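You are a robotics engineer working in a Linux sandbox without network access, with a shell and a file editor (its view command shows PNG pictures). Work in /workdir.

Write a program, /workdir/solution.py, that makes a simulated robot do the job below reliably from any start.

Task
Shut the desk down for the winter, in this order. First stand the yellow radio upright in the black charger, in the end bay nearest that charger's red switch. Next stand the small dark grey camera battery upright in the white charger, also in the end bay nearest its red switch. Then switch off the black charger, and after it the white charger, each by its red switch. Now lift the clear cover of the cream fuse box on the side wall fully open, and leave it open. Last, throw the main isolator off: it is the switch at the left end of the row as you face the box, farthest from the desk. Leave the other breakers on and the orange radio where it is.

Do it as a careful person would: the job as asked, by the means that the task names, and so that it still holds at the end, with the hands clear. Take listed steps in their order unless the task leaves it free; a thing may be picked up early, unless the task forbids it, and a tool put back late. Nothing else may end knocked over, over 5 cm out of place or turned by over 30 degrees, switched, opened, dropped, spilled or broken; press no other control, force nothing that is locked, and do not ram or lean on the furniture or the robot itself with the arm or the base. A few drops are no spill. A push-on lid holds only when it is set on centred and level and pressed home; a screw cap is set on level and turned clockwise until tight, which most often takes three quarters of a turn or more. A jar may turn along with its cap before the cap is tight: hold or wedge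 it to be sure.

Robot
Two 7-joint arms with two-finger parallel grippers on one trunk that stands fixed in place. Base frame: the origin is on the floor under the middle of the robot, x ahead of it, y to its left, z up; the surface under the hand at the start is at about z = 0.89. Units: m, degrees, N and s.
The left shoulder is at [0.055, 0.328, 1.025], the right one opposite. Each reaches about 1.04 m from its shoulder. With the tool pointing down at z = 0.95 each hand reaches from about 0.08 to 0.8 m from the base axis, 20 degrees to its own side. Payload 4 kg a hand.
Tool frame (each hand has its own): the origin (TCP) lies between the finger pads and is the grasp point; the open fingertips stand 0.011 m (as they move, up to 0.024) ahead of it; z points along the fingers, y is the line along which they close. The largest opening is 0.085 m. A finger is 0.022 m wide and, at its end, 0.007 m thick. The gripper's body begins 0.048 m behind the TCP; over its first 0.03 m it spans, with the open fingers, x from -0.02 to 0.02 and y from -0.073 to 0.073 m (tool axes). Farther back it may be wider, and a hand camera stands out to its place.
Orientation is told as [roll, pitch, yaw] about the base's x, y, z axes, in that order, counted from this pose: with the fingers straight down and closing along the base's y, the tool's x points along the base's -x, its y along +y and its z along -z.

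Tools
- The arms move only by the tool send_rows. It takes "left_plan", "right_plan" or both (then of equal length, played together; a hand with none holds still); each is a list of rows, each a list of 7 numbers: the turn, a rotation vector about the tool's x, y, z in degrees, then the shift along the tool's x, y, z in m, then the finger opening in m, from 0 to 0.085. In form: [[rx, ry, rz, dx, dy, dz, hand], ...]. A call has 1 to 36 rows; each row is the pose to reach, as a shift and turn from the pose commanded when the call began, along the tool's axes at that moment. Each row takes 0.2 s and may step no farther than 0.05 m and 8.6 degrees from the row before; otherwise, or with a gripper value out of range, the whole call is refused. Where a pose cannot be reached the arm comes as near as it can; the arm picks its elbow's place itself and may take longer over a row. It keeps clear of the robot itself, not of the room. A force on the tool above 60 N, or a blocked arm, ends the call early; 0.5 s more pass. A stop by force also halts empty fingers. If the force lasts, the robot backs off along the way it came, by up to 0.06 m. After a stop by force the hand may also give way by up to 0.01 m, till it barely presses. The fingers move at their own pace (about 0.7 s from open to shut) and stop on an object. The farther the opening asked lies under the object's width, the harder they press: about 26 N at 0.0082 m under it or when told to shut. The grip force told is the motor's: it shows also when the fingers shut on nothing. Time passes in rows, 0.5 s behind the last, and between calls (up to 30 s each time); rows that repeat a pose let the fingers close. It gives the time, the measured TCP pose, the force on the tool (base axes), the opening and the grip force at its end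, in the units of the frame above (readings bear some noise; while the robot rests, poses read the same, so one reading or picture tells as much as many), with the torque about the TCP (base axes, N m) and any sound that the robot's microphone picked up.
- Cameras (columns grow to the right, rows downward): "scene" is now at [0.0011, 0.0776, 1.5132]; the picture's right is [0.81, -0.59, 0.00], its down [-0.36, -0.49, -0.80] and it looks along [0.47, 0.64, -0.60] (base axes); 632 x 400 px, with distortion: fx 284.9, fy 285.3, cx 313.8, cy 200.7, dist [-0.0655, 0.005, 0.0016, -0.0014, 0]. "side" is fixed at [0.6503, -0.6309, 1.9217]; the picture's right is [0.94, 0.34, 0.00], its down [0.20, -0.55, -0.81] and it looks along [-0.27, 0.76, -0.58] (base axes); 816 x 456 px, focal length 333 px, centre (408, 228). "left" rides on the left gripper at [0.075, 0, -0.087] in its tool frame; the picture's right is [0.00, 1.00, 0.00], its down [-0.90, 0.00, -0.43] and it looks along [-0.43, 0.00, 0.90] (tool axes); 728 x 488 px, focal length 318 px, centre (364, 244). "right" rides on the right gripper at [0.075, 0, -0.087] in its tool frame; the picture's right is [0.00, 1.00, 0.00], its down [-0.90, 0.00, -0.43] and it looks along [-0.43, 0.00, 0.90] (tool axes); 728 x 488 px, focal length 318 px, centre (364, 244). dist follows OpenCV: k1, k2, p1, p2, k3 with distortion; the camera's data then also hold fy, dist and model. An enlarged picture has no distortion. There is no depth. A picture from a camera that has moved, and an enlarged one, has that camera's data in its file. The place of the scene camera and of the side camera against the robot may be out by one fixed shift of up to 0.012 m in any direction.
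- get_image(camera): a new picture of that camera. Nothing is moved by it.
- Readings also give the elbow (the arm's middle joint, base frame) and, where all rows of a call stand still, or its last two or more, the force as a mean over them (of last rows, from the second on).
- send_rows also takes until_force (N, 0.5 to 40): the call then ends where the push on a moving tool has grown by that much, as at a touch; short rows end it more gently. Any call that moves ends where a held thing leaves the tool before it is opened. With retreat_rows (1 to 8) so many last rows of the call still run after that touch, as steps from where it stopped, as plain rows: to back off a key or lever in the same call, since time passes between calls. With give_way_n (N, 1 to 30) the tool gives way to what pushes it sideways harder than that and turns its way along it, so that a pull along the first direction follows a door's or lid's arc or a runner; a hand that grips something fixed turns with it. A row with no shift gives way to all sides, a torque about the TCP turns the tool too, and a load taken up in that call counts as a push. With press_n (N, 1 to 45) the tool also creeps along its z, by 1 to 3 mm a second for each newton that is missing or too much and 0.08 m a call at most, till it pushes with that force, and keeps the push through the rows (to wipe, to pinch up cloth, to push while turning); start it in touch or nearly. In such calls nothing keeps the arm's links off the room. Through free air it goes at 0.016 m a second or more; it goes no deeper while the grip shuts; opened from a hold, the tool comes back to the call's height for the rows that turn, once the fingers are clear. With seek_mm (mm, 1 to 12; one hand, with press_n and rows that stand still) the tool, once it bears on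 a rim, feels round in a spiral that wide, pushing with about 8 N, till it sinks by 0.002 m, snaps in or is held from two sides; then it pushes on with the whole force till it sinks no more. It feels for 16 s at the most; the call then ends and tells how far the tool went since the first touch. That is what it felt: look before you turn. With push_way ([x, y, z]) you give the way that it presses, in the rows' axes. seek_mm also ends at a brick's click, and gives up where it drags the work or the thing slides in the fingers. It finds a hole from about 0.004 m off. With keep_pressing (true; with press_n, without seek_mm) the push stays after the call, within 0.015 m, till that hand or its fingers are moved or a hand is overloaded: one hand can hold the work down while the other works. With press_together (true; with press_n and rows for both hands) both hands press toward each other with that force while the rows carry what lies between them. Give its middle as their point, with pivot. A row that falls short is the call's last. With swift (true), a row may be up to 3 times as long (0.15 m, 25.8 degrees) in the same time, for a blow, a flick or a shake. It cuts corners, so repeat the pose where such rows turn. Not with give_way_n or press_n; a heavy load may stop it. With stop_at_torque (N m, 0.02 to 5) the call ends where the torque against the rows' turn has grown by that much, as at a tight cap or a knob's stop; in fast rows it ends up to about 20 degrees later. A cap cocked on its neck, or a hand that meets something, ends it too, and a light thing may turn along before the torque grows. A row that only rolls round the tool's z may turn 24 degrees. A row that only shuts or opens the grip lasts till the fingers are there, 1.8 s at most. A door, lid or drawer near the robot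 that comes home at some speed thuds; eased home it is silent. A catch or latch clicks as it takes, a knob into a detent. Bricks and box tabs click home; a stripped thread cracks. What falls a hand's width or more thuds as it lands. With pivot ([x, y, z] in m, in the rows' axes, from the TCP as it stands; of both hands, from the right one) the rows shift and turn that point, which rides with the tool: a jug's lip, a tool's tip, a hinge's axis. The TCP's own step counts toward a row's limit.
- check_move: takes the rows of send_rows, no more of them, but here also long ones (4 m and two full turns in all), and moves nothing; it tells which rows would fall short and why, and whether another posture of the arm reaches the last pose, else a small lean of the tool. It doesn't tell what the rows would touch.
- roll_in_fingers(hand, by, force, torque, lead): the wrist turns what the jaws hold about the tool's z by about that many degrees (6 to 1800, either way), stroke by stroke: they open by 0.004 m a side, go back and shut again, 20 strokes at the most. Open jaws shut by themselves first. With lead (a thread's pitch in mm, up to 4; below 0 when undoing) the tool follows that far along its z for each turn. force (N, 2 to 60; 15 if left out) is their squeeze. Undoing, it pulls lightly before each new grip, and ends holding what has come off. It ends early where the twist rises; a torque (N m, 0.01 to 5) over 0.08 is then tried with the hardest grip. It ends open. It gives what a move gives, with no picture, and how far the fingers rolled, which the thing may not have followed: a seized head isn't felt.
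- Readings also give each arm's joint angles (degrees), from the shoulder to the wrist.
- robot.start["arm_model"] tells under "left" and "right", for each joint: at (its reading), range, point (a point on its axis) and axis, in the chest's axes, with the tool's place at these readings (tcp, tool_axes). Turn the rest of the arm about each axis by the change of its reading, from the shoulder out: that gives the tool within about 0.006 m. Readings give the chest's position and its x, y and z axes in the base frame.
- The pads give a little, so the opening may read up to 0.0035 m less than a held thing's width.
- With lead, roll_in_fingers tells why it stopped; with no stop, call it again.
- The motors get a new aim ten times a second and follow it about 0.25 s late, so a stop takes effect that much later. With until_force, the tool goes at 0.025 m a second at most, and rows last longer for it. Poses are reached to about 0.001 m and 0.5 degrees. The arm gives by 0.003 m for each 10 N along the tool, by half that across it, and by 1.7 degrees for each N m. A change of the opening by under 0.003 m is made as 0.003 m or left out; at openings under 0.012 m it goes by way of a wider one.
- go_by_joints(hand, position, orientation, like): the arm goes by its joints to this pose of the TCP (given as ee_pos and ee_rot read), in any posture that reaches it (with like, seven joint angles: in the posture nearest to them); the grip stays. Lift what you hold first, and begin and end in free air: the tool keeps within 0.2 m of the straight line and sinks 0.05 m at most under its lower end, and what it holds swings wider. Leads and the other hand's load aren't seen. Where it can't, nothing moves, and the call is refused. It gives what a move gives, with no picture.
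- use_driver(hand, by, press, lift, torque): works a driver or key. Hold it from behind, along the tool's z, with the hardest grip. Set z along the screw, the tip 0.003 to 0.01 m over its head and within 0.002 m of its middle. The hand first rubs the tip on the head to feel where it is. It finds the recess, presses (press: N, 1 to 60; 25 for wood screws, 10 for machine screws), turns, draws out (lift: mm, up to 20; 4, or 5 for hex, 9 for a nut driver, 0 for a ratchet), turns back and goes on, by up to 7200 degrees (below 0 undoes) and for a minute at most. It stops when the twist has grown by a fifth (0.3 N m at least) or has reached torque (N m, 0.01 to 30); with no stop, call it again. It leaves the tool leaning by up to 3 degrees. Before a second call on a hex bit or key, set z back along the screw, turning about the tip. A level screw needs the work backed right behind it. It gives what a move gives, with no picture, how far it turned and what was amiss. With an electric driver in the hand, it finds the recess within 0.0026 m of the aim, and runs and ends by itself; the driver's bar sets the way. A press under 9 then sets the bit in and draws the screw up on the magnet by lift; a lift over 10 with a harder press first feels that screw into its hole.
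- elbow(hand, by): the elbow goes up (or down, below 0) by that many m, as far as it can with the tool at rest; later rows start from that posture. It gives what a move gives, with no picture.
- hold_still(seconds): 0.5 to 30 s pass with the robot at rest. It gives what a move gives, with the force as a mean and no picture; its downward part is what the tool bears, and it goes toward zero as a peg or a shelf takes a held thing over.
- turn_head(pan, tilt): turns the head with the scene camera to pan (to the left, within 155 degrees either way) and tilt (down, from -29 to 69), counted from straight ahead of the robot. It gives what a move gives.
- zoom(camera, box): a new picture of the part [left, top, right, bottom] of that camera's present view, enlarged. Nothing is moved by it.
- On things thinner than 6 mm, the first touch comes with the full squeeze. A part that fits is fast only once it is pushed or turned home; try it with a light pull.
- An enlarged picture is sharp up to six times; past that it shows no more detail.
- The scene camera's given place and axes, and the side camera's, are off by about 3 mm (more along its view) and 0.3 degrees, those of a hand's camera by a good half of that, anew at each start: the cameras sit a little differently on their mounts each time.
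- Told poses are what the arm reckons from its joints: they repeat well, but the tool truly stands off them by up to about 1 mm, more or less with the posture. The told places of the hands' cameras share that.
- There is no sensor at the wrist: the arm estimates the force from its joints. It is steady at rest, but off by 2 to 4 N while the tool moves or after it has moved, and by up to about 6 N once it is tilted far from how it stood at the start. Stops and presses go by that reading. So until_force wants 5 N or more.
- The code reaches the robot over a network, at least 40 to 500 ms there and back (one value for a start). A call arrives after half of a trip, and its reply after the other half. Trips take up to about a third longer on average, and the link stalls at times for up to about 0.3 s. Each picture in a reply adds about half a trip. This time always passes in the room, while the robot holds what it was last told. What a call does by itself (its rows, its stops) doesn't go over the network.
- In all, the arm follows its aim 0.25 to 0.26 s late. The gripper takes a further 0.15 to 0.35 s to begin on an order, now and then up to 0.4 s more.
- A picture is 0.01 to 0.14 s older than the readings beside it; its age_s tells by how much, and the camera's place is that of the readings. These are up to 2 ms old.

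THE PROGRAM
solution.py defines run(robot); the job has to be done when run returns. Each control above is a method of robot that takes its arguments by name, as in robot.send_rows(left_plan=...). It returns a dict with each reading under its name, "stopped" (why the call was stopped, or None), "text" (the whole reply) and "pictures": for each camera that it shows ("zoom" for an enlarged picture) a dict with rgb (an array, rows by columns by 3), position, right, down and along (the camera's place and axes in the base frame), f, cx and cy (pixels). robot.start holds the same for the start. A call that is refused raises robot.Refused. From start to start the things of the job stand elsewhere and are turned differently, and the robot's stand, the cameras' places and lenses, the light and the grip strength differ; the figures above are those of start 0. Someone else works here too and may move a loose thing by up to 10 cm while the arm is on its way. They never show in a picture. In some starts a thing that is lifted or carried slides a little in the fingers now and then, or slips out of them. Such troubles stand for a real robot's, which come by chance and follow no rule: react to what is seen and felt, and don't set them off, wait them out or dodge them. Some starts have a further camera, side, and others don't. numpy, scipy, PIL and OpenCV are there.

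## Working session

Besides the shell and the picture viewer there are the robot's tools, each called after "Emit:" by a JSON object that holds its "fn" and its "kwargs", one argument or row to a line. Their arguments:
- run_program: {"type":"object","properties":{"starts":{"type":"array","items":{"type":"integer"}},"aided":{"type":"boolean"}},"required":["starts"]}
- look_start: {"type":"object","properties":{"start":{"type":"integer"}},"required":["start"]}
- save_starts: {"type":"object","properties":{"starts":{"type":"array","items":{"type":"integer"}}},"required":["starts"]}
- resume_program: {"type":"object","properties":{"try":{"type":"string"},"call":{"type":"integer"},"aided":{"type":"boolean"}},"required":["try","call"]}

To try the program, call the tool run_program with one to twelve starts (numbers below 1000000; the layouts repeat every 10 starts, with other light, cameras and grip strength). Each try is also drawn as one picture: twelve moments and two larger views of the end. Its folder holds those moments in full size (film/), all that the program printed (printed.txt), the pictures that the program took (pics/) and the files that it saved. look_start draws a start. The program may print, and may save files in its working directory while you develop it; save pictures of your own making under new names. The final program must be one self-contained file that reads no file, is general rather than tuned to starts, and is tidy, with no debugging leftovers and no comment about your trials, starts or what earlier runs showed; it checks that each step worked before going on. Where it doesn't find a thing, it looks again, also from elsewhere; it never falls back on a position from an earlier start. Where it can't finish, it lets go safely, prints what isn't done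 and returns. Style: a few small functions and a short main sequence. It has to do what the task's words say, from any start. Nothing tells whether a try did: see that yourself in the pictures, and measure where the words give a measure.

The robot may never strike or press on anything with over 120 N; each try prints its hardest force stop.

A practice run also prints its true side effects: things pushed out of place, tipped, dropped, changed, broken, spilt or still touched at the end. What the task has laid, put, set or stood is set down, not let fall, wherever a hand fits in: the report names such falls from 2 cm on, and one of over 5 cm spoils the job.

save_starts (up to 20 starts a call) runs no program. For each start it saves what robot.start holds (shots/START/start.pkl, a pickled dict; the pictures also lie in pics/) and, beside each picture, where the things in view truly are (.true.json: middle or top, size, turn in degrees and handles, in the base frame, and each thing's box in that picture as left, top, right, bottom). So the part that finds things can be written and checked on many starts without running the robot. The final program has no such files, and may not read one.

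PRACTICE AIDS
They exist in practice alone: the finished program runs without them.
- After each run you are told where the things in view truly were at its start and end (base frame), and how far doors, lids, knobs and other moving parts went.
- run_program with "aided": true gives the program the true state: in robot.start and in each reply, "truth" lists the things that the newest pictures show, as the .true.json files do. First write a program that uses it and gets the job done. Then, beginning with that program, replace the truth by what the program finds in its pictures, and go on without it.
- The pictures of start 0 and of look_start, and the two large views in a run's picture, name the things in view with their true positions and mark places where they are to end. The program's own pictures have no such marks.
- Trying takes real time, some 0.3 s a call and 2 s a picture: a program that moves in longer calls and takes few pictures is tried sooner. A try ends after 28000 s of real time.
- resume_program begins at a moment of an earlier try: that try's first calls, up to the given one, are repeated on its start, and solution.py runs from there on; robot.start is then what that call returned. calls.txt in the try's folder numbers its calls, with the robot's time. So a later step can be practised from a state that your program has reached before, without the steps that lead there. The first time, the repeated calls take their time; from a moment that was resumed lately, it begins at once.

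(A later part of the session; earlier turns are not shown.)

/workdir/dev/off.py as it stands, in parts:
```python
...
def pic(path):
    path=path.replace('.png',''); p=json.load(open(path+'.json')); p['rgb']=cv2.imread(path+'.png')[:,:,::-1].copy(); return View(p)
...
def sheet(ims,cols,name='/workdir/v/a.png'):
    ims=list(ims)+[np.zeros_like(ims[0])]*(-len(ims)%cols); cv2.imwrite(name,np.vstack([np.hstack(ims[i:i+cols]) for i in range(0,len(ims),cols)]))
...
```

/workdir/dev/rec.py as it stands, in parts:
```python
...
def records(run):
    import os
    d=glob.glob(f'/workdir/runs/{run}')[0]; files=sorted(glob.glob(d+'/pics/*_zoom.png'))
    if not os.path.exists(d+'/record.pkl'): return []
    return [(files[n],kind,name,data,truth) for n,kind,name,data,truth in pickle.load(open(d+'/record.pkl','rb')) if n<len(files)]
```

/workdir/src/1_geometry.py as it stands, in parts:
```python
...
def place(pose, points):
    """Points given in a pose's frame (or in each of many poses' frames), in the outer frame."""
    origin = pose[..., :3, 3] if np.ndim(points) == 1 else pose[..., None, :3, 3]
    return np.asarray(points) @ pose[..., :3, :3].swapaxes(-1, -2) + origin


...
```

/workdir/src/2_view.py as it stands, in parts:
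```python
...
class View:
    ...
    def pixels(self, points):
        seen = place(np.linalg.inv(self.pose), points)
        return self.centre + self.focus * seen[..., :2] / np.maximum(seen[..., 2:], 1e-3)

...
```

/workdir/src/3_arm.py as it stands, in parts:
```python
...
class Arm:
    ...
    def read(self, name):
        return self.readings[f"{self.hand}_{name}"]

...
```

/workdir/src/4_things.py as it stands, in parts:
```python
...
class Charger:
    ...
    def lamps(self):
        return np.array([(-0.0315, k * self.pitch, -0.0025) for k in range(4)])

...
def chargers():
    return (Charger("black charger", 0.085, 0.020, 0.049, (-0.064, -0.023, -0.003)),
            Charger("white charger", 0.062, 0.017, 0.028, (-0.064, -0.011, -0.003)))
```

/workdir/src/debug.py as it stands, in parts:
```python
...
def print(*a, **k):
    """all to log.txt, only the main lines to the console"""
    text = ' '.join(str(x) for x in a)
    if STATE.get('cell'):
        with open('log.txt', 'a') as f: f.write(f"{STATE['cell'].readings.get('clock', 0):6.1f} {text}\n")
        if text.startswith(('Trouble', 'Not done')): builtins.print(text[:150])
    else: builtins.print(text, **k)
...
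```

```bash
cd /workdir && cat src/5_steps.py src/debug.py
```

```text
# ---------------------------------------------------------------- looking round

def hand_views(cell, sights, distance):
    """Pictures by a hand, one for each (point, attitudes to choose from) that is within reach."""
    for point, attitudes in sights:
        gazes = [Option(0.2 * k, [cell.arms[0].gaze(point, distance, one)], None) for k, one in enumerate(attitudes)]
        with suppress(OutOfReach):
            arm, _ = cell.begin(gazes, 0.085)
            yield arm.view()


def head_views(cell, hints):
    """Pictures of the desk by the head, nearest to the hints first."""
    def remoteness(tile):
        way = turn("yz", tile[1], tile[0])[:3, 0]
        return min(dist(cell.lens.origin + way * (DESK - cell.lens.origin[2]) / way[2], hint) for hint in hints)

    cell.rest()
    for pan, tilt in sorted(product(range(-62, 63, 25), (36, 54)), key=remoteness):
        yield cell.view(pan, tilt)


def overhead_views(cell, hints):
    """Pictures of the desk by a hand, from above and from sides that the head does not see."""
    sights = [((*hint[:2], DESK), [aim(bearing(hint) + side * angle, 0) for angle in (135, 100, 170, 60)])
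              for hint in hints for side in (1, -1)]
    return hand_views(cell, sights, 0.4)


def survey(cell, needed, sweeps=(head_views, overhead_views)):
    """Find the needed things afresh, and keep track of the other loose ones."""
    missing = [*needed, *cell.loose(*needed)]
    hints = [thing.pose[:3, 3] for thing in missing if thing.pose is not None] or [(0.6, 0, DESK)]
    for sweep in sweeps:
        for view in sweep(cell, hints):
            missing = [thing for thing in missing if not thing.find(view)]
            if not any(thing in needed or thing.pose is None for thing in missing):
                return
        hints = [thing.pose[:3, 3] for thing in (*missing, *cell.things) if thing.pose is not None][:4] or hints
    if missing[0] in needed:
        raise Trouble(f"the {missing[0].name} is nowhere to be seen")


def keep_out(black, white):
    """The walls, the cabinet and the cluttered end of the desk, placed by the chargers between them."""
    return [box(black.pose, (0.1, 2), ALL, ALL), box(black.pose, (-0.04, 2), (-0.17, 2), (0.325, 2)),
            box(black.pose, (-0.85, 2), (0.36, 2), ALL), box(white.pose, (-0.45, 2), (-2, -0.14), (-1, 0.2))]


def take_stock(cell, black, white):
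    survey(cell, [black, white])
    cell.room, cell.side_wall = keep_out(black, white), black.pose @ shift(y=0.4) @ turn("z", 90)


# ---------------------------------------------------------------- standing things in their bays

def holds(thing):
    """Ways to take a thing by its narrow sides: (cost, the side that the hand comes from, the tool in its frame)."""
    tilts, reaches, bite = thing.holds
    for side, tilt, reach in product((0, 180), tilts, reaches):
        tips = turn("z", side) @ shift(reach, 0, thing.size[2] - bite) @ aim(0, tilt)
        yield (tilt - tilts[0]) / 15 + (reaches[0] - reach) * 200, side, tips @ shift(z=-tip(thing.size[1]))


Transfer = namedtuple("Transfer", "bay side hold height sidestep")
Route = namedtuple("Route", "look take lift carry pause hover seat leave")


def route(start, plan):
    """The tool's poses on the way from the thing to the bay."""
    pause = plan.bay @ shift(-0.075, -plan.sidestep, 0.04)
    carry = shift(z=max(0, DESK + plan.height - pause[2, 3])) @ pause
    spots = [carry, pause] + [plan.bay @ shift(x, 0, z) for x, z in ((0, 0.033), (0, 0), (-0.02, 0.07))]
    take = start @ plan.hold
    return Route(take @ shift(z=-0.1), take, shift(z=plan.height) @ take,
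                 *(spot @ turn("z", -plan.side) @ plan.hold for spot in spots))


def transfers(cell, thing, start, bays):
    """The options for taking a thing from the start pose to one of the bays."""
    width = thing.size[1]
    for bay, (cost, side, hold), height, sidestep in product(bays, holds(thing), (0.015, 0.06, 0.21), (0, 0.04)):
        plan = Transfer(bay, side, hold, height, sidestep)
        way = route(start, plan)
        if any(arm.spans(way) for arm in cell.arms):
            load = np.insert(place(np.linalg.inv(hold), thing.points()), 3, 0.004, 1)
            cost += 10 * height + 5 * sidestep + cell.risk(way[:2], hand_balls(width + 0.029), thing)
            cost += cell.risk(way[2:5], np.r_[hand_balls(width), load], thing)
            cost += cell.risk(way[4:], hand_balls(width + 0.016), thing)
            yield Option(cost, way, plan)


def waysides(cell, thing, bay):
    """The free spots on the desk from which the thing can best be taken to the bay."""
    spots = [bay @ shift(x, y, DESK - bay[2, 3]) @ turn("z", azimuth)
             for x, y, azimuth in product((-0.18, -0.27, -0.36), (-0.2, -0.1, 0, 0.1), (0, 40))]
    spots = [spot for spot in spots if gap(place(spot, thing.points()), 0, cell.boxes(thing)) > 0.03]
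    costs = [min([np.inf] + [one.cost for one in transfers(cell, thing, spot, [bay])]) for spot in spots]
    return [spots[k] for k in np.argsort(costs)[:6] if costs[k] < np.inf]


def approach(cell, arm, thing, hold):
    """Go in to the thing with the open hand, watching it on the way; tells whether it stayed as expected."""
    for back in (0.045, 0):
        expected = thing.pose
        found = thing.find(arm.view(thing.middle(), 0.2)) or thing.find(arm.view())
        thing.pose = min(thing.pose, thing.pose @ turn("z", 180), key=lambda pose: apart(expected, pose)[0])
        check(thing.name, thing.pose)  #D
        if not found or (apart(expected, thing.pose) > (20, 0.03)).any():
            print("Trouble (minor):", "moved" if found else "not found", thing.name)  #D
            arm.move(shift(z=0.06) @ arm.pose)
            if not found:
                survey(cell, [thing], (overhead_views, head_views))
            return False
        take = thing.pose @ hold
        arm.move(take @ shift(z=-back - 0.035), take @ shift(z=-back), pace=0.015)
    return True


def pick_up(cell, thing, bays):
    """Take the thing in a hold that suits one of the bays: (arm, plan)."""
    for _ in range(3):
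        arm, plan = cell.begin(transfers(cell, thing, thing.pose, bays), thing.size[1] + 0.029)
        if approach(cell, arm, thing, plan.hold):
            arm.grip(thing.size[1] - 0.012)
            return arm, plan
    raise Trouble(f"the {thing.name} is not where it was")


def check_grip(arm, thing):
    if not arm.holds(thing.size[1]):
        raise Trouble(f"the {thing.name} is not in the fingers")


def seen_hold(arm, thing, hold):
    """The tool's pose in the held thing's frame, as the hand's camera shows it."""
    check_grip(arm, thing)
    pose = arm.pose @ np.linalg.inv(hold)
    view = arm.view(thing.middle(pose), thing.size[2] + 0.05)
    check(thing.name, pose)  #D
    record("held", thing.name, pose, arm.pose)  #D
    pose, share = thing.trace(view, pose, arm.pose, [0, 0.3, 0, 0.003, 0.002, 0.003], 0.007)
    print(f"   held {share:.2f}")  #D
    if share < 0.45:
        raise Trouble(f"the {thing.name} has slipped in the fingers")
    check(thing.name, pose)  #D
    return np.linalg.inv(pose) @ arm.pose


def lower(arm, seat, depth):
    """Lower the held thing until something bears it; tells how far above the seat the tool is then."""
    arm.send([shift(z=-depth) @ seat], pace=0.003, until_force=7)
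    return arm.pose[2, 3] - seat[2, 3]


def insert(arm, thing, plan, charger):
    """From the pause before the bay: measure, go over it and lower the thing to its floor."""
    hold = plan.hold
    for nudge in ((0, 0), (0.002, 0), (-0.002, 0), (0, -0.002), (0, 0.002), (0.004, 0)):
        hold = seen_hold(arm, thing, hold)
        charger.refit(arm.view())
        check(charger.name, charger.pose)  #D
        pause, seat = arm.pose, charger.pose @ shift(*nudge) @ turn("z", -plan.side) @ hold
        arm.move(shift(z=charger.rim + 0.01) @ seat, pace=0.015)
        height = lower(arm, seat, 0.008)
        print(f"   seated {height * 1000:.1f} F {arm.read('contact_force')} off {(difference(charger.pose, arm.pose @ np.linalg.inv(hold) @ turn('z', plan.side)) * [1, 1, 1, 1000, 1000, 1000]).round(1)} side {plan.side}"); peek(arm, thing, charger)  #D
        check_grip(arm, thing)
        if height < charger.rim / 2:
            return charger.pose
        arm.move(shift(z=0.02) @ arm.pose, pause)
    raise Trouble(f"the {thing.name} does not go into its bay")


def set_down(arm, thing, plan):
    """From the pause before a spot on the desk: stand the thing there."""
    seat = plan.bay @ turn("z", -plan.side) @ seen_hold(arm, thing, plan.hold)
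    arm.move(shift(z=0.02) @ seat)
    lower(arm, seat, 0.012)
    return plan.bay


def put_back(arm, way):
    """Return what is held to where it was taken."""
    if apart(arm.pose, way.take)[1] > 0.02:
        arm.send([shift(z=max(0, way.carry[2, 3] - arm.pose[2, 3])) @ arm.pose, way.lift], until_force=20)
    lower(arm, way.take, 0.012)


def transfer(cell, thing, bays, put, *where):
    """Carry the thing to one of the bays and put it there, or else put it back; then let go."""
    arm, plan = pick_up(cell, thing, bays)
    way = route(thing.pose, plan)
    try:
        check_grip(arm, thing)
        arm.move(way.lift, way.carry, way.pause)
        thing.pose = put(arm, thing, plan, *where)
    except Trouble:
        if arm.holds(thing.size[1]):
            put_back(arm, way)
        raise
    finally:
        arm.grip(thing.size[1] + 0.016)
        arm.send([shift(z=0.06) @ arm.pose @ shift(z=-0.025)], pace=0.015)


def fetch(cell, thing, charger):
    """Take the thing to the end bay, by way of a better spot on the desk if need be."""
    survey(cell, [thing])
    if thing.pose[2, 2] < 0.5:
        survey(cell, [thing], (overhead_views,))
    try:
        transfer(cell, thing, [charger.pose], insert, charger)
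    except OutOfReach:
        transfer(cell, thing, waysides(cell, thing, charger.pose), set_down)
        transfer(cell, thing, [charger.pose], insert, charger)


def dock(cell, thing, charger):
    if thing.pose is not charger.pose:
        fetch(cell, thing, charger)
    arm, _ = cell.begin(strokes(cell, charger), 0)
    if not charger.charges(arm.view()):
        raise Trouble(f"the {charger.name} does not show the {thing.name} in its bay")
    cell.things.remove(thing)
    charger.load = thing


# ---------------------------------------------------------------- the chargers' switches

def stroke(charger, attitude):
    """The way of the shut fingers: look, come in behind the switch, draw it forward and lift off."""
    tips = place(attitude, list(product((-0.011, 0.011), (-0.007, 0.007), (tip(0),))))
    edge = tips[tips[:, 2] < tips[:, 2].min() + 0.001]
    edge = edge[edge[:, 0] < edge[:, 0].min() + 0.001].mean(0)
    frame = charger.pose @ shift(*charger.pivot) @ shift(*-edge)
    spots = ((0.012, 0.045), (0.017, 0.01), (0.004, 0.013), (-0.007, 0.014), (-0.007, 0.05))
    poses = [frame @ shift(x, 0, z) @ attitude for x, z in spots]
    return [shift(z=0.02) @ poses[0] @ shift(z=-0.06), *poses]


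def strokes(cell, charger):
    for azimuth, tilt in product((0, -20, 20), (25, 32, 40, 50)):
        poses = stroke(charger, aim(azimuth, tilt))
        cost = abs(azimuth) / 10 + (tilt - 25) / 20 + cell.risk(poses, hand_balls(0), charger)
        yield Option(cost, poses, aim(azimuth, tilt))


def is_off(arm, charger):
    view = arm.view()
    charger.refit(view)
    lean = charger.lean(view, charger.pose)
    check(charger.name, charger.pose); print(f"   lean {lean}")  #D
    if lean is None:
        raise Trouble(f"the switch of the {charger.name} is not in sight")
    return lean < 0


def switch_off(cell, charger):
    arm, attitude = cell.begin(strokes(cell, charger), 0)
    for _ in range(4):
        if is_off(arm, charger):
            return
        look, over, behind, *pull, _ = stroke(charger, attitude)
        arm.move(over)
        if not arm.send([behind], pace=0.005, until_force=10):
            arm.send(pull, pace=0.003, until_force=20)
        arm.move(shift(z=0.035) @ arm.pose, look)
    raise Trouble(f"the {charger.name} stays on")


# ---------------------------------------------------------------- the fuse box

def wall_sights(cell):
    """Spots along the side wall, starting opposite the robot."""
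    spots = place(cell.side_wall, list(product((0,), np.arange(0.3, 1, 0.15), (0.42, 0.58))))
    facing = turn("z", bearing(cell.side_wall[:3, 0]))
    attitudes = [facing @ aim(azimuth, tilt) for azimuth in (-20, -35, 0) for tilt in (75, 90, 60)]
    return [(spot, attitudes) for spot in sorted(spots, key=lambda spot: dist(spot, (0, 0, 1.45)))]


def locate(cell, fuse_box):
    """Find the fuse box, and measure it from close by."""
    if fuse_box.pose is None and not fuse_box.find(hand_views(cell, wall_sights(cell), 0.34), cell.side_wall):
        raise Trouble("the fuse box is nowhere to be seen")
    check(fuse_box.name, fuse_box.pose)  #D
    lever, facing = place(fuse_box.pose, fuse_box.LEVER), turn("z", bearing(cell.side_wall[:3, 0]))
    ways = ((-20, 105), (-25, 70), (0, 105), (-40, 90), (0, 70), (20, 105))
    if not fuse_box.find(hand_views(cell, [(lever, [facing @ aim(*way)]) for way in ways], 0.3), cell.side_wall):
        fuse_box.pose = None
        raise Trouble("the fuse box is not where it seemed")
    check(fuse_box.name, fuse_box.pose)  #D


def hook(fuse_box, attitude, angle):
    """The pose in which the shut fingertips bear the cover's lower edge at that angle."""
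    risen = min(1, angle / 60)
    edge = place(turn("y", angle), [-0.023 - 0.02 * risen, 0, -0.126 + 0.009 * risen])
    return fuse_box.pose @ shift(*edge) @ attitude @ shift(0.011, 0, -tip(0))


def lifts(fuse_box):
    for azimuth, tilt in product((0, -20, 20, -40, 40), (110, 100, 120)):
        arc = [hook(fuse_box, aim(azimuth, tilt), angle) for angle in (0, 50, 105)]
        under = shift(z=-0.035) @ arc[0]
        poses = [shift(z=-0.01) @ under @ shift(z=-0.12), under, *arc]
        yield Option(abs(azimuth) / 30 + abs(tilt - 110) / 20, poses, (aim(azimuth, tilt), poses))


def open_cover(cell, fuse_box):
    locate(cell, fuse_box)
    arm, (attitude, poses) = cell.begin(lifts(fuse_box), 0)
    arm.move(*poses[1:3], pace=0.01, until_force=15)
    arm.move(*(hook(fuse_box, attitude, angle) for angle in range(10, 90, 10)), until_force=20)
    stopped = arm.send([hook(fuse_box, attitude, angle) for angle in (90, 100, 108)], pace=0.003, until_force=8)
    short = apart(arm.pose, hook(fuse_box, attitude, 100))[1]
    print(f"   cover {bool(stopped)} {short:.4f}", arm.read("contact_force")); check("cover")  #D
    arm.move(shift(z=-0.06) @ arm.pose @ shift(z=-0.05))
    if not stopped or short > 0.014:
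        raise Trouble("the cover did not come to its stop")
    fuse_box.is_open = True


def thrust(fuse_box, attitude):
    """The way of the shut fingers: look, come in over the lever, press it down and draw back."""
    spots = ((-0.12, 0), (-0.04, 0.016), (0.002, 0.016), (0.002, -0.016))
    frame = fuse_box.pose @ shift(*fuse_box.LEVER)
    return [frame @ shift(x, 0.001, z) @ attitude @ shift(-0.011, 0, -tip(0)) for x, z in spots]


def throw_isolator(cell, fuse_box):
    locate(cell, fuse_box)
    attitudes = [(abs(azimuth) / 10 + abs(tilt - 100) / 10, aim(azimuth, tilt))
                 for azimuth, tilt in product((0, -15, 15), (100, 90))]
    arm, attitude = cell.begin([Option(cost, thrust(fuse_box, one), one) for cost, one in attitudes], 0)
    look, before, over, down = thrust(fuse_box, attitude)
    for _ in range(3):
        offset = fuse_box.lever(arm.view(), fuse_box.pose)
        print("   lever", offset); check("breaker")  #D
        if offset is None:
            raise Trouble("the isolator is not in sight")
        if offset[2] < -0.007:
            return
        arm.move(before)
        if not arm.send([over], pace=0.005, until_force=8):
            arm.send([down], pace=0.003, until_force=15)
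        arm.move(arm.pose @ shift(z=-0.04), look)
    raise Trouble("the isolator stays on")


# ---------------------------------------------------------------- the job

def attempt(cell, step, *things):
    """Try a step a few times; tells whether it worked."""
    for _ in range(5):
        try:
            step(cell, *things)
            return True
        except (Trouble, cell.robot.Refused) as trouble:
            print(f"Trouble: {trouble}.")
    return False


def run(robot):
    (yellow, orange, battery), (black, white), fuse_box = loose_things(), chargers(), FuseBox()
    cell = Cell(robot, [yellow, orange, battery, black, white, fuse_box])
    watch(cell)  #D
    steps = [("find the chargers", take_stock, black, white),
             ("stand the yellow radio in the black charger", dock, yellow, black),
             ("stand the battery in the white charger", dock, battery, white),
             ("switch off the black charger", switch_off, black),
             ("switch off the white charger", switch_off, white),
             ("open the fuse box", open_cover, fuse_box),
             ("throw the main isolator off", throw_isolator, fuse_box)]
    while steps and attempt(cell, *steps[0][1:]):
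        print(f"Done: {steps.pop(0)[0]}.")
    for words, *_ in steps:
        print(f"Not done: {words}.")
    finish()  #D


import builtins, pickle, time
LOG, STATE = [], {}
def print(*a, **k):
    """all to log.txt, only the main lines to the console"""
    text = ' '.join(str(x) for x in a)
    if STATE.get('cell'):
        with open('log.txt', 'a') as f: f.write(f"{STATE['cell'].readings.get('clock', 0):6.1f} {text}\n")
        if text.startswith(('Trouble', 'Not done')): builtins.print(text[:150])
    else: builtins.print(text, **k)
def tell(pose):
    return f"[{pose[0,3]:.4f} {pose[1,3]:.4f} {pose[2,3]:.4f}] yaw {bearing(pose[:3,1]):.1f} tilt {np.degrees(np.arccos(pose[2,2].clip(-1,1))):.1f}"
def watch(cell):
    STATE['cell'] = cell; STATE['t'] = time.time(); open('log.txt', 'w').close()
NAMES = {'yellow radio': 'beach radio', 'battery': 'camera battery', 'black charger': 'radio charger switch', 'white charger': 'camera battery charger switch',
         'fuse box': 'fuse box main breaker', 'cover': 'fuse box cover', 'breaker': 'fuse box main breaker'}
def check(name, pose=None):
    """compare with the truth (aided only)"""
    cell = STATE.get('cell')
    if cell is None or 'truth' not in cell.robot.start: return
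    truth = [t for t in STATE['truth'] if t['name'] == NAMES[name]]
    if not truth: return print(f"      ? {name} not in view")
    if pose is None: return print(f"      = {name} now {truth[0].get('now')}")
    if 'pivot' in truth[0]:
        t = truth[0]; local = {'black charger': (-0.064, -0.023, -0.003), 'white charger': (-0.064, -0.011, -0.003), 'fuse box': (-0.006, 0.116, -0.051)}[name]
        err = (place(pose, local) - t['pivot']) @ pose[:3, :3] * 1000
        yaw = (bearing(pose[:3, 1]) - bearing(t['axis']) + 90) % 180 - 90
        return print(f"      = {name} err {err.round(1)} yaw {yaw:.1f} now {t['now']}")
    t = min(truth, key=lambda t: dist(t['centre'], pose[:3, 3]))
    mid = place(pose, [0, 0, 0.092 if 'radio' in name else 0.021])
    err = (mid - t['centre']) @ pose[:3, :3] * 1000
    print(f"      = {name} err {err.round(1)} yaw {(bearing(pose[:3, 1]) - t['yaw'] + 90) % 180 - 90:.1f} tilt {np.degrees(np.arccos(pose[2,2].clip(-1,1))):.1f}/{t.get('tilt')} foot {t['foot_top_z'][0]}")
def finish():
    print(f"end real {time.time() - STATE['t']:.0f}")
def noted(reply):
    STATE['truth'] = reply.get('truth') or []; STATE['n'] = STATE.get('n', -1) + 1
def record(kind, name, *data):
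    if STATE.get('cell'):
        LOG.append((STATE['n'], kind, name, data, STATE['truth']))
        with open('record.pkl', 'wb') as f: pickle.dump(LOG, f)
def peek(arm, thing, charger):
    """true offset of the thing from its bay (aided only)"""
    if 'truth' not in arm.robot.start: return
    arm.view()
    bay = [t for t in STATE['truth'] if t['name'] == NAMES[charger.name].replace('switch', 'slot four')]
    ts = [t for t in STATE['truth'] if t['name'] == NAMES[thing.name]]
    if bay and ts:
        t = min(ts, key=lambda t: dist(t['centre'], bay[0]['top']))
        print('      = in bay', ((np.array(t['centre']) - bay[0]['top']) @ charger.pose[:3, :3] * 1000).round(1)[:2], 'yaw', (t['yaw'] - bay[0]['yaw'] + 90) % 180 - 90, 'tilt', t['tilt'], 'foot', t['foot_top_z'][0])
```

```bash
cd /workdir && ls dev && cat dev/t23.py dev/t24.py dev/t26.py dev/replay.py && cat dev/e2e.py && cat brief.py build.sh
```

```text
base.py
col.py
e2e.py
expl.py
f1.py
f2.py
f3.py
f4.py
f5.py
kin.py
led.py
m1.py
m2.py
masks.py
off.py
rec.py
replay.py
sim.py
t1.py
t10.py
t11.py
t2.py
t20.py
t21.py
t22.py
t23.py
t24.py
t25.py
t26.py
t3.py
t4.py
t5.py
t6.py
t7.py
t8.py
t9.py
tri.py
exec(open('/workdir/dev/rec.py').read())
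black,white=chargers()
def mk(sig,thr,dil,cast,rel=0.8):
    def lamps(self):
        red, green, blue = cv2.split(self.rgb)
        excess = green - np.maximum(red, blue)
        g = cv2.GaussianBlur((excess+cast).clip(0), (0, 0), sig)
        if dil: g=cv2.dilate(g,np.ones(dil))
        return (g>thr) & (excess > -0.015) & (green > np.maximum(0.55, rel * cv2.dilate(green, np.ones((41, 41)))))
    return lamps
F=sorted(glob.glob('/workdir/runs/011*/pics/*zoom.png')+glob.glob('/workdir/runs/013_start4[124]/pics/0[012]*zoom.png')+glob.glob('/workdir/runs/014*/pics/0[012]*zoom.png'))
C=[]
for f in F:
    v=pic(f); n=int(f.split('start')[1][:2])
    if v.origin[2]<1.45: continue
    for ch,y in((black,.443),(white,.077)):
        P=room(n)@shift(.698,y,.915); px=v.pixels(place(P,ch.lamps()))
        if (px>12).all() and (px<v.size-12).all(): C.append((f,v,ch,P))
print(len(C))
for args in [(2,.012,(7,7),0,.85),(2,.01,(5,5),0,.85),(2,.01,(5,5),0,.82),(2,.008,(5,5),0,.82),(2,.008,(3,3),0,.82),(2,.006,None,0,.82)]:
    View.lamps=mk(*args); miss=[]; nl=0
    for f,v,ch,P in C:
        with contextlib.redirect_stdout(io.StringIO()): ok=ch.find(v)
        nl+=sum(len(l)>3 and 0.0052 < l[:, 1].std() < 0.009 and l[:, 0].std() < 0.0025 for l in ch.displays(v,P))
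        if not ok or dist(ch.pose[:3,3],P[:3,3])>.025: miss.append(f[18:25]+f[-12:-9]+ch.name[0])
    print(args,nl,miss)
View.lamps=mk(2,.01,(5,5),0,.82)
for f,ch,P in(('/workdir/runs/012_start40/pics/055_zoom.png',black,shift(.698,.443,.915)),('/workdir/runs/012_start40/pics/087_left.png',white,shift(.698,.077,.915)),('/workdir/runs/014_start50/pics/030_zoom.png',black,shift(.698,.443,.915)),('/workdir/runs/014_start50/pics/056_zoom.png',white,shift(.698,.077,.915)),('/workdir/runs/014_start50/pics/062_zoom.png',white,shift(.698,.077,.915)),('/workdir/runs/014_start50/pics/010_zoom.png',white,shift(.698,.077,.915))):
    print([ (len(l),(l.std(0)[:2]*1000).round(1).tolist()) for l in ch.displays(pic(f),P) if len(l)])
    ch.measure(pic(f),P,2)
v=pic('/workdir/runs/014_start50/pics/062_zoom.png')
im=(v.rgb[:,:,::-1]*255).astype(np.uint8).copy(); im2=im.copy(); im2[v.lamps()]=(255,0,255)
cv2.imwrite('/workdir/v/a.png',cv2.resize(np.vstack([im[:140,260:],im2[:140,260:]]),None,fx=2,fy=2))
exec(open('/workdir/dev/rec.py').read())
def pairs():
  for d in sorted(glob.glob('/workdir/runs/01[4-9]*')+glob.glob('/workdir/runs/0[2-9]*')):
    R=records(d.split('/')[-1])
    for a,b in zip(R,R[1:]):
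        if a[1]=='held' and b[1]=='refit': yield a,b
P=[(pic(a[0]),pic(b[0]),a,b) for a,b in pairs()]
def score(tag,spreads,skip0):
  print(tag)
  for va,vb,a,b in P:
    t={t.name:t for t in loose_things()}[a[2]]; ch={c.name:c for c in chargers()}[b[2]]; prior,tool=a[3]
    if not a[4]: continue
    c=min([u for u in a[4] if u['name']==NAMES[t.name]],key=lambda u:dist(u['centre'],prior[:3,3]))
    bay=[u for u in b[4] if u['name']==NAMES[ch.name].replace('switch','slot four')][0]
    foot=np.array([*c['centre'][:2],c['foot_top_z'][0]])
    pose,share=t.trace(va,prior,tool,spreads,0.007)
    if skip0:
        old=Charger.displays; Charger.displays=lambda s,v,p:[np.zeros((0,3))]+old(s,v,p)[1:]
    STATE['stds']=[]
    with contextlib.redirect_stdout(io.StringIO()): cp=ch.measure(vb,b[3][0],2)
    if skip0: Charger.displays=old
    e1=(pose[:3,3]-foot)@cp[:3,:3]*1000; e2=(cp[:3,3]-bay['top'])@cp[:3,:3]*1000; e0=(prior[:3,3]-foot)@cp[:3,:3]*1000
    print('  ',a[0][14:25],t.name[:3],f'{share:.2f}','prior',e0.round(1),'thing',e1.round(1),'bay',e2.round(1),'rel',(e2-e1).round(1),'tilt',np.degrees(np.arccos(pose[2,2])).round(1),c['tilt'],(np.array(STATE['stds'])[:,0]*1000).round(1))
if __name__=='__main__':
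  score('old',[0,3,0,.003,.002,.003],False)
  exec(open('/tmp/4b.py').read())
  score('colour',[0,3,0,.003,.002,.003],True)
  score('colour tight',[0,.7,0,.003,.002,.003],True)
exec(open('/workdir/dev/rec.py').read())
ims=[]
for f,kind,name,data,truth in records(sys.argv[1]):
    if kind=='refit' and len(ims)<int(sys.argv[2]):
        v=pic(f); ch={c.name:c for c in chargers()}[name]
        print(f[-12:],[ (len(l),(l.std(0)[:2]*1000).round(2).tolist()) for l in ch.displays(v,data[0]) if len(l)],tell(data[0]))
        im=(v.rgb[:,:,::-1]*255).astype(np.uint8).copy(); im2=im.copy(); im2[v.lamps()]=(255,0,255)
        ims.append(cv2.resize(np.hstack([im[50:200,330:],im2[50:200,330:]]),None,fx=2,fy=2))
sheet(ims,1)
exec(open('/workdir/dev/rec.py').read())
# replay all finds: prints misses (thing in view by truth) and errors
def rows(run):
    th={t.name:t for t in loose_things()}; seen=set()
    for f,kind,name,data,truth in records(run):
        if kind!='find' or (f,name) in seen: continue
        seen.add((f,name)); v=pic(f); t=th[name]; t.pose=data[0]; buf=io.StringIO()
        with contextlib.redirect_stdout(buf): ok=t.find(v)
        sc=float(buf.getvalue().split('score ')[1].split()[0]) if 'score' in buf.getvalue() else 0
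        n=int(f.split('start')[1].split('/')[0]); O=place(room(n),[.478,.52,.982])
        c=[u for u in truth if u['name']==('camera battery' if name=='battery' else 'beach radio') and (name=='battery' or (dist(u['centre'],O)<.02)==(name=='orange radio'))]
        px=v.pixels(np.array(c[0]['centre'])) if c else None
        inside=c and (px>25).all() and (px<v.size-25).all()
        tag=f.split('/')[3][:3]+'_'+str(n)+'/'+f.split('/')[-1][:3]
        hand=v.origin[2]<1.4
        if ok and c:
            e=(place(t.pose,[0,0,.021 if name=='battery' else .092])-c[0]['centre'])*1000; y=(bearing(t.pose[:3,1])-c[0]['yaw']+90)%180-90
            yield tag,name,'ok' if np.linalg.norm(e)<25 and abs(y)<15 and (t.pose[2,2]>.9)==(c[0].get('tilt',0)<20) else 'WRONG',hand,sc,e,y
        elif ok: yield tag,name,'FALSE',hand,sc,None,None
        elif inside: yield tag,name,'miss',hand,sc,None,None
        else: yield tag,name,'none',hand,sc,None,None
if __name__=='__main__':
    A=[r for run in sys.argv[1:] for d in sorted(glob.glob('/workdir/runs/'+run)) for r in rows(d.split('/')[-1])]
    for name in('yellow radio','orange radio','battery'):
        for hand in(False,True):
            B=[r for r in A if r[1]==name and r[3]==hand]; ok=[r for r in B if r[2]=='ok']
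            if ok: print(name,'hand' if hand else 'head',len(ok),'ok; min score',np.sort([r[4] for r in ok])[:3],'max none',max([r[4] for r in B if r[2]=='none']+[0]),'err rms',np.sqrt(np.mean([r[5]**2 for r in ok],0)).round(1),'yaw max',np.abs([r[6] for r in ok]).max().round(1))
            bad=[f'{r[0]} {r[2]} {r[4]}' for r in B if r[2] not in('ok','none')]
            if bad: print('    ',name,'hand' if hand else 'head','; '.join(bad[:14]),len(bad))
exec(open('/workdir/dev/sim.py').read())
import warnings; warnings.simplefilter("ignore")
def rehearse(n,seed):
    global RANDOM
    RANDOM=np.random.default_rng(seed); g=globals()
    cell,yel,ora,bat,black,white,R=world(n); fb=FuseBox(); cell.things.append(fb); F=R@shift(.1,.863,1.473)@turn('z',90)
    cell.side_wall=black.pose @ shift(y=0.4) @ turn("z", 90); cell.robot.Refused=KeyError
    Arm.view=lambda *a:None; Thing.find=lambda *a:True; Charger.refit=lambda *a:None; Charger.charges=lambda *a:True
    Cell.view=lambda *a:None
    cnt={}
    def lean(s,*a): cnt[s.name]=cnt.get(s.name,0)+1; return 1 if cnt[s.name]==1 else -1
    Charger.lean=lean
    def lever(s,*a): cnt['l']=cnt.get('l',0)+1; return [0,0,0] if cnt['l']==1 else [0,0,-1]
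    FuseBox.lever=lever
    def find(s,views,wall):
        k=RANDOM.integers(2,5); got=0
        for v in views:
            got+=1
            if got>=k: break
        if got>=2: s.pose=F
        return got>=2
    FuseBox.find=find
    g['seen_hold']=lambda a,t,h:h
    def lower(arm,seat,depth): arm.send([seat]); return 0
    g['lower']=lower; Arm.holds=lambda *a:True
    if not hasattr(Arm,'send0'): Arm.send0=Arm.send
    def send(s,poses,pace=.035,**k):
        if k.get('until_force')==8 and len(poses)==3: s.send0(poses[:2]); return 'touch'
        return s.send0(poses)
    Arm.send=send
    steps=[(dock,yel,black),(dock,bat,white),(switch_off,black),(switch_off,white),(open_cover,fb),(throw_isolator,fb)]
    for st in steps:
        print('STEP',st[0].__name__)
        if not attempt(cell,*st): return st[0].__name__
    return 'ok'
if __name__=='__main__':
  for a in sys.argv[2:]:
    n=int(a); buf=io.StringIO(); t=time.time()
    with contextlib.redirect_stdout(buf): r=rehearse(n,int(sys.argv[1]))
    out=[]
    for l in buf.getvalue().split('\n'):
        w=l.split()
        if l.startswith('STEP'): out.append('|'+w[1][:4])
        elif l.startswith('   plan'): out.append(w[1][0]+w[2][1:]+':'+w[4].split('.')[0])
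        elif l.startswith('Trouble'): out.append('['+l[9:40]+']')
    print(n,r,f'{time.time()-t:.0f}s',' '.join(out),flush=True)
import sys,glob,re
for pat in sys.argv[1:]:
  for d in sorted(glob.glob('/workdir/runs/'+pat)):
    out=[]
    for l in open(d+'/log.txt'):
        t,_,r=l.strip().partition(' '); r=r.strip(); w=r.split()
        if not w: continue
        if w[0]=='plan': out.append(w[1][0]+w[2][1:]+':'+w[4].split('.')[0])
        elif w[0]=='Done:': out.append(f'|{float(t):.0f}s|')
        elif w[0].startswith('Trouble') or w[0]=='Not': out.append('\n  '+t+' '+r[:90]+'\n')
        elif w[0]=='seated': out.append('seat '+w[1])
        elif r.startswith('= in bay'): out.append(re.sub(r'\s+',' ',r[9:].split(' foot')[0]))
        elif w[0]=='held': out.append('held '+w[1])
        elif w[0]=='lean': out.append('lean '+(f'{float(w[1])*1000:.1f}' if w[1]!='None' else 'None'))
        elif r.startswith('= fuse box'): out.append('fb'+re.sub(r'\s+',' ',r[15:].split(' yaw')[0]))
        elif w[0]=='cover': out.append(' '.join(w[:3]))
        elif w[0]=='lever': out.append('lever '+(f"{float(w[-1].strip(']'))*1000:.1f}" if w[1]!='None' else 'None'))
        elif w[0]=='off': out.append('off')
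        elif w[0]=='end': out.append(r)
    print(d[14:],' '.join(out))
#!/bin/bash
# build.sh        -> debug build;  build.sh final -> clean build;  build.sh x.py -> debug build + x.py
cd /workdir/src
if [ "$1" = final ]; then cat [0-9]_*.py | grep -v '#D$' > ../solution.py; else cat [0-9]_*.py debug.py "$@" > ../solution.py; fi
python3 -m py_compile ../solution.py
```

```bash
cd /workdir && ls runs | tail -30 && cat runs/017_start80/log.txt | cut -c1-170 | head -120
```

```text
003_start10
004_start10
005_start20
006_start20
007_start20
008_start20
009_start20
010_start20
011_start30
011_start31
011_start32
011_start33
011_start34
011_start35
011_start36
011_start37
011_start38
011_start39
012_start40
013_start41
013_start42
013_start44
014_start50
015_start60
016_start63
016_start70
017_start61
017_start62
017_start64
017_start80
   0.0    plan left e0 cost 1.3 own 0.0/0.0 of 8
   3.7    plan right e0 cost 2.4 own 0.0/0.0 of 8
   9.4    white charger: 3 lamps, err 0.4 [0.6319 0.2597 0.9151] yaw -89.9 tilt 0.0
   9.4    white charger: 3 lamps, err 0.4 [0.6317 0.3217 0.9151] yaw -89.9 tilt 0.0
   9.4    white charger: 3 lamps, err 0.4 [0.6952 0.1359 0.9151] yaw 90.1 tilt 0.0
   9.4    white charger: 3 lamps, err 0.4 [0.6953 0.0739 0.9151] yaw 90.1 tilt 0.0
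   9.4    battery: score 0.89 [0.2741 0.1861 0.8900] yaw -71.2 tilt 0.0 [0.89, 0.28]
  11.4    yellow radio: score 0.55 [0.4326 0.2985 0.8900] yaw 40.6 tilt 0.0 [0.74, 0.55, 0.4]
  16.4    black charger: 3 lamps, err 0.7 [0.6900 0.5182 0.9160] yaw 90.5 tilt 0.0
  16.4    black charger: 4 lamps, err 3.1 [0.6922 0.4352 0.9144] yaw 90.4 tilt 0.0
  18.0    orange radio: score 0.73 [0.4742 0.5113 0.8900] yaw -93.4 tilt 0.0 [0.73]
  18.0 Done: find the chargers.
  19.2    yellow radio: score 0.84 [0.4334 0.2977 0.8900] yaw 46.5 tilt 0.0 [0.84, 0.76, 0.4]
  19.2    orange radio: score 0.73 [0.4744 0.5115 0.8900] yaw 86.8 tilt 0.0 [0.73]
  19.2    battery: score 0.94 [0.2754 0.1809 0.8900] yaw 110.9 tilt 0.0 [0.94, 0.44, 0.38, 0.35]
  19.2    plan left e0 cost 4.5 own 2.3/2.3 of 24
  23.6    yellow radio: score 0.77 [0.4362 0.3079 0.8900] yaw 50.2 tilt 0.0 [0.77]
  23.6       = yellow radio err [1.  0.7 0. ] yaw 1.2 tilt 0.0/0 foot 0.89
  25.4    yellow radio: score 0.73 [0.4357 0.3085 0.8900] yaw 49.0 tilt 0.0 [0.73]
  25.4       = yellow radio err [0.2 0.8 0. ] yaw 0.0 tilt 0.0/0 foot 0.89
  32.1       = yellow radio err [-0.8 -0.3 -0.7] yaw -0.5 tilt 0.1/0 foot 0.954
  32.1    held 0.98
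  32.1       = yellow radio err [-2.9  0.7  1.2] yaw -0.5 tilt 0.1/0 foot 0.954
  51.1 Trouble: the black charger is not where it was.
  51.1    plan left e0 cost 1.4 own 0.0/0.0 of 8
  57.0    yellow radio: score 0.81 [0.4338 0.2982 0.8900] yaw -131.1 tilt 0.0 [0.81, 0.8, 0.4]
  57.0    orange radio: score 0.73 [0.4744 0.5113 0.8900] yaw -93.4 tilt 0.0 [0.73]
  57.0    battery: score 0.94 [0.2755 0.1809 0.8900] yaw 110.7 tilt 0.0 [0.94, 0.44, 0.38, 0.36]
  57.0    plan left e0 cost 4.6 own 2.3/2.3 of 24
  63.7    yellow radio: score 0.75 [0.4368 0.3090 0.8900] yaw 48.7 tilt 0.0 [0.75]
  63.7       = yellow radio err [ 0.  -1.3  0. ] yaw -0.3 tilt 0.0/0 foot 0.89
  65.5    yellow radio: score 0.73 [0.4370 0.3083 0.8900] yaw 48.8 tilt 0.0 [0.73]
  65.5       = yellow radio err [-0.5 -0.9  0. ] yaw -0.2 tilt 0.0/0 foot 0.89
  72.1       = yellow radio err [-0.   0.9 -0.6] yaw -0.8 tilt 0.1/0 foot 0.954
  72.1    held 0.98
  72.1       = yellow radio err [ 3.3 -0.   1.3] yaw -0.8 tilt 0.1/0 foot 0.954
  72.1    black charger: 2 lamps, err 0.3 [0.6917 0.4405 0.9189] yaw 90.2 tilt 0.0
  72.1       = black charger err [-6.3 -2.7  3.9] yaw 0.2 now 50.0
  76.8    seated 15.5 F [-0.8, 0.1, 1.3] off [ 0.  -0.1  0.1  0.6  0.4 15.5] side 180
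  76.8       = in bay [-3. -3.] yaw 1.0 tilt 0 foot 0.933
  78.4       = yellow radio err [ 2.6 -0.3  1.5] yaw -0.7 tilt 0.1/0 foot 0.954
  78.4    held 0.98
  78.4       = yellow radio err [ 3.9 -0.4  1.1] yaw -0.7 tilt 0.9/0 foot 0.954
  78.4    black charger: 2 lamps, err 0.2 [0.6937 0.4393 0.9170] yaw 90.3 tilt 0.0
  78.4       = black charger err [-4.2 -4.   2. ] yaw 0.3 now 50.0
  82.7    seated 17.5 F [-1.2, -0.8, 1.7] off [-0.2 -0.1  0.1  2.3  0.4 17.5] side 180
  82.7       = in bay [ 2. -4.] yaw 1.0 tilt 1 foot 0.933
  84.3       = yellow radio err [4.7 0.  1.5] yaw -1.2 tilt 0.5/1 foot 0.954
  84.3    held 0.95
  84.3       = yellow radio err [ 4.8 -0.1  1.4] yaw -1.2 tilt 0.8/1 foot 0.954
  84.3    black charger: 2 lamps, err 0.2 [0.6950 0.4424 0.9159] yaw 90.3 tilt 0.0
  84.3       = black charger err [-2.9 -0.9  0.9] yaw 0.3 now 50.0
  89.9    seated 0.4 F [-2.4, 0.1, 1.7] off [ 0.1 -0.2 -0.1 -1.8 -0.5  0.4] side 180
  89.9       = in bay [-1. -1.] yaw 1.0 tilt 1 foot 0.915
  93.9    plan left e0 cost 4.7 own 2.6/2.5 of 9
  98.3 Trouble: stopped in row 6 (left hand): the held thing left the tool; the commanded pose is now the measured one.
  98.3    plan left e0 cost 3.7 own 2.6/2.5 of 9
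 100.8    black charger: 3 lamps, err 0.7 [0.6946 0.4423 0.9166] yaw 90.1 tilt 0.0
 100.8    display 88 [0.0009 0.0067 0.    ]
 100.8 Trouble: the black charger does not show the yellow radio in its bay.
 100.8    plan left e0 cost 1.1 own 0.0/0.0 of 8
 106.8    yellow radio: score 0.93 [0.5910 0.4682 0.9070] yaw -82.8 tilt 90.0 [0.93, 0.49]
 106.8    battery: score 0.93 [0.2741 0.1834 0.8900] yaw -69.3 tilt 0.0 [0.93, 0.44, 0.38, 0.26]
 106.8    plan left e1 cost 3.3 own 0.6/0.0 of 4
 118.8    yellow radio: score 0.94 [0.5904 0.4725 0.9070] yaw -82.3 tilt 90.0 [0.94, 0.64]
 118.8    battery: score 0.64 [0.4592 0.5131 0.8900] yaw 34.9 tilt 0.0 [0.64, 0.26]
 118.8 Trouble: it is out of reach.
 118.8    plan left e0 cost 1.4 own 0.0/0.0 of 8
 127.4    yellow radio: score 0.90 [0.4766 0.4486 0.9070] yaw 97.3 tilt 90.0 [0.9, 0.39]
 127.4    orange radio: score 1.00 [0.4536 0.5044 0.9070] yaw -123.3 tilt 90.0 [1.0, 0.99]
 127.4    plan left e0 cost 1.9 own 0.2/0.0 of 4
 138.3    yellow radio: score 1.00 [0.5908 0.4735 0.9070] yaw -82.5 tilt 90.0 [1.0, 0.63]
 138.3    orange radio: score 1.00 [0.4565 0.5161 0.9070] yaw -123.5 tilt 90.0 [1.0, 0.52]
 138.3    battery: score 0.11 [0.5302 0.8176 0.8900] yaw 179.0 tilt 0.0 [0.14, 0.14, 0.11]
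 138.3    plan left e0 cost 8.7 own 6.5/6.2 of 15
 143.3    yellow radio: score 0.59 [0.5015 0.4619 0.8900] yaw 7.6 tilt 0.0 [0.87, 0.59, 0.29]
 143.3       = yellow radio err [-0.1 -0.5 75. ] yaw -89.4 tilt 0.0/90 foot 0.89
 143.3 Trouble (minor): moved yellow radio
 144.9    plan left e1 cost 5.6 own 2.0/2.0 of 27
 153.2    yellow radio: score 1.00 [0.4763 0.4586 0.9070] yaw 97.4 tilt 90.0 [1.0, 0.69]
 153.2       = yellow radio err [-0.   0.2 67.1] yaw 0.4 tilt 90.0/90 foot 0.89
 153.2 Trouble (minor): moved yellow radio
 155.4 Trouble: it is out of reach.
 155.4 Not done: stand the yellow radio in the black charger.
 155.4 Not done: stand the battery in the white charger.
 155.4 Not done: switch off the black charger.
 155.4 Not done: switch off the white charger.
 155.4 Not done: open the fuse box.
 155.4 Not done: throw the main isolator off.
 155.4 end real 422
```

```bash
cd /workdir && cat dev/rec.py dev/sim.py | head -80; cd dev; cat > t27.py <<'EOF'
exec(open('/workdir/dev/rec.py').read())
ims=[]
for run in ['017_start80','017_start61','017_start62','017_start64','016_start63','016_start70','015_start60','014_start50']:
    seen=set()
    for f,kind,name,data,truth in records(run):
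        if kind=='refit' and name not in seen:
            seen.add(name)
            v=pic(f); ch={c.name:c for c in chargers()}[name]
            px=v.pixels(place(data[0],ch.lamps()[1])).round().astype(int)
            im=cv2.copyMakeBorder((v.rgb[:,:,::-1]*255).astype(np.uint8),60,60,60,60,cv2.BORDER_CONSTANT)
            crop=im[px[1]+60-20:px[1]+60+20,px[0]+60-45:px[0]+60+45]
            if crop.shape[:2]!=(40,90): continue
            c=cv2.resize(crop,None,fx=4,fy=4,interpolation=cv2.INTER_NEAREST)
            cv2.putText(c,run[-2:]+name[0],(2,14),0,.5,(0,255,255)); ims.append(c)
            p=v.rgb[max(px[1]-12,0):px[1]+12,max(px[0]-25,0):px[0]+25].reshape(-1,3); k=np.argsort(-p[:,1])[:20]
            print(run,name,(p[k].mean(0)*255).round(), 'bg',(np.median(p,0)*255).round())
sheet(ims,3)
EOF
OMP_NUM_THREADS=1 python3 t27.py
```

```text
exec(open('/workdir/dev/sim.py').read())
def records(run):
    import os
    d=glob.glob(f'/workdir/runs/{run}')[0]; files=sorted(glob.glob(d+'/pics/*_zoom.png'))
    if not os.path.exists(d+'/record.pkl'): return []
    return [(files[n],kind,name,data,truth) for n,kind,name,data,truth in pickle.load(open(d+'/record.pkl','rb')) if n<len(files)]
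exec(open('/workdir/dev/off.py').read())
import time,io,contextlib
STANDS={0:(0,0,0),4:(0,0,0),2:(-.1,-.1,0),5:(-.1,-.1,0),8:(0,-.1,0),3:(-.25,.15,45),6:(-.25,.15,45),7:(-.25,.15,45),9:(-.25,.15,45),1:(-.25,.05,45)}
def room(n): x,y,a=STANDS[n%10]; return np.linalg.inv(shift(x,y)@turn('z',a))
class Kin:
    """kinematic stand-in for the robot"""
    def __init__(s,n): s.start=pickle.load(open(f'/workdir/shots/{n}/start.pkl','rb'))
    def send_rows(s,**k):
        out={'stopped':None,'text':''}
        for arm in s.cell.arms:
            rows=k.get(arm.hand+'_plan')
            if rows:
                q=arm.posture[None]; p0=arm.pose
                for r in rows: q,_=arm.track(q,moved(p0,np.array(r[:6],float))[None])
                p=arm.forward(q)[0][0]@np.linalg.inv(aim(0,0))
                out.update({arm.hand+'_joint angles':np.degrees(q[0]),arm.hand+'_ee_pos':p[:3,3],arm.hand+'_ee_rot':Rotation.from_matrix(p[:3,:3]).as_euler('xyz',degrees=True),arm.hand+'_gripper_width':rows[-1][6]})
        return out
def world(n,jitter=None):
    r=Kin(n); yel,ora,bat=loose_things(); black,white=chargers(); cell=Cell(r,[yel,ora,bat,black,white]); r.cell=cell; R=room(n); T=truth(n)
    cell.rest()
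    black.pose=R@shift(.698,.443,.915); white.pose=R@shift(.698,.077,.915); ora.pose=R@shift(.478,.52,.89)@turn('z',-90)
    o=ora.pose[:2,3]; ts=T['beach radio']
    for t in ts:
        if np.linalg.norm(np.array(t['centre'][:2])-o)<.02: ora.pose=true_pose(t)
        else: yel.pose=true_pose(t)
    bat.pose=true_pose(T['camera battery'][0]) if 'camera battery' in T else R@shift(.45,.2,.89)
    cell.room=keep_out(black,white)
    return cell,yel,ora,bat,black,white,R
017_start80 black charger [209. 250. 253.] bg [18. 34. 24.]
017_start61 black charger [250. 255. 248.] bg [14. 33. 14.]
017_start61 white charger [254. 255. 254.] bg [153. 138. 121.]
017_start62 black charger [247. 255. 247.] bg [24. 28. 22.]
017_start62 white charger [220. 249. 217.] bg [135. 126. 114.]
017_start64 black charger [11. 37. 13.] bg [16. 21. 14.]
017_start64 white charger [238. 248. 234.] bg [131. 118. 103.]
016_start63 black charger [249. 255. 250.] bg [18. 25. 17.]
016_start63 white charger [253. 255. 254.] bg [156. 145. 134.]
016_start70 black charger [18. 36. 15.] bg [29. 26. 20.]
015_start60 black charger [239. 255. 242.] bg [15. 29. 16.]
015_start60 white charger [245. 255. 248.] bg [128. 120. 101.]
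014_start50 black charger [253. 255. 254.] bg [13. 31. 15.]
014_start50 white charger [238. 255. 249.] bg [113. 109. 101.]
```

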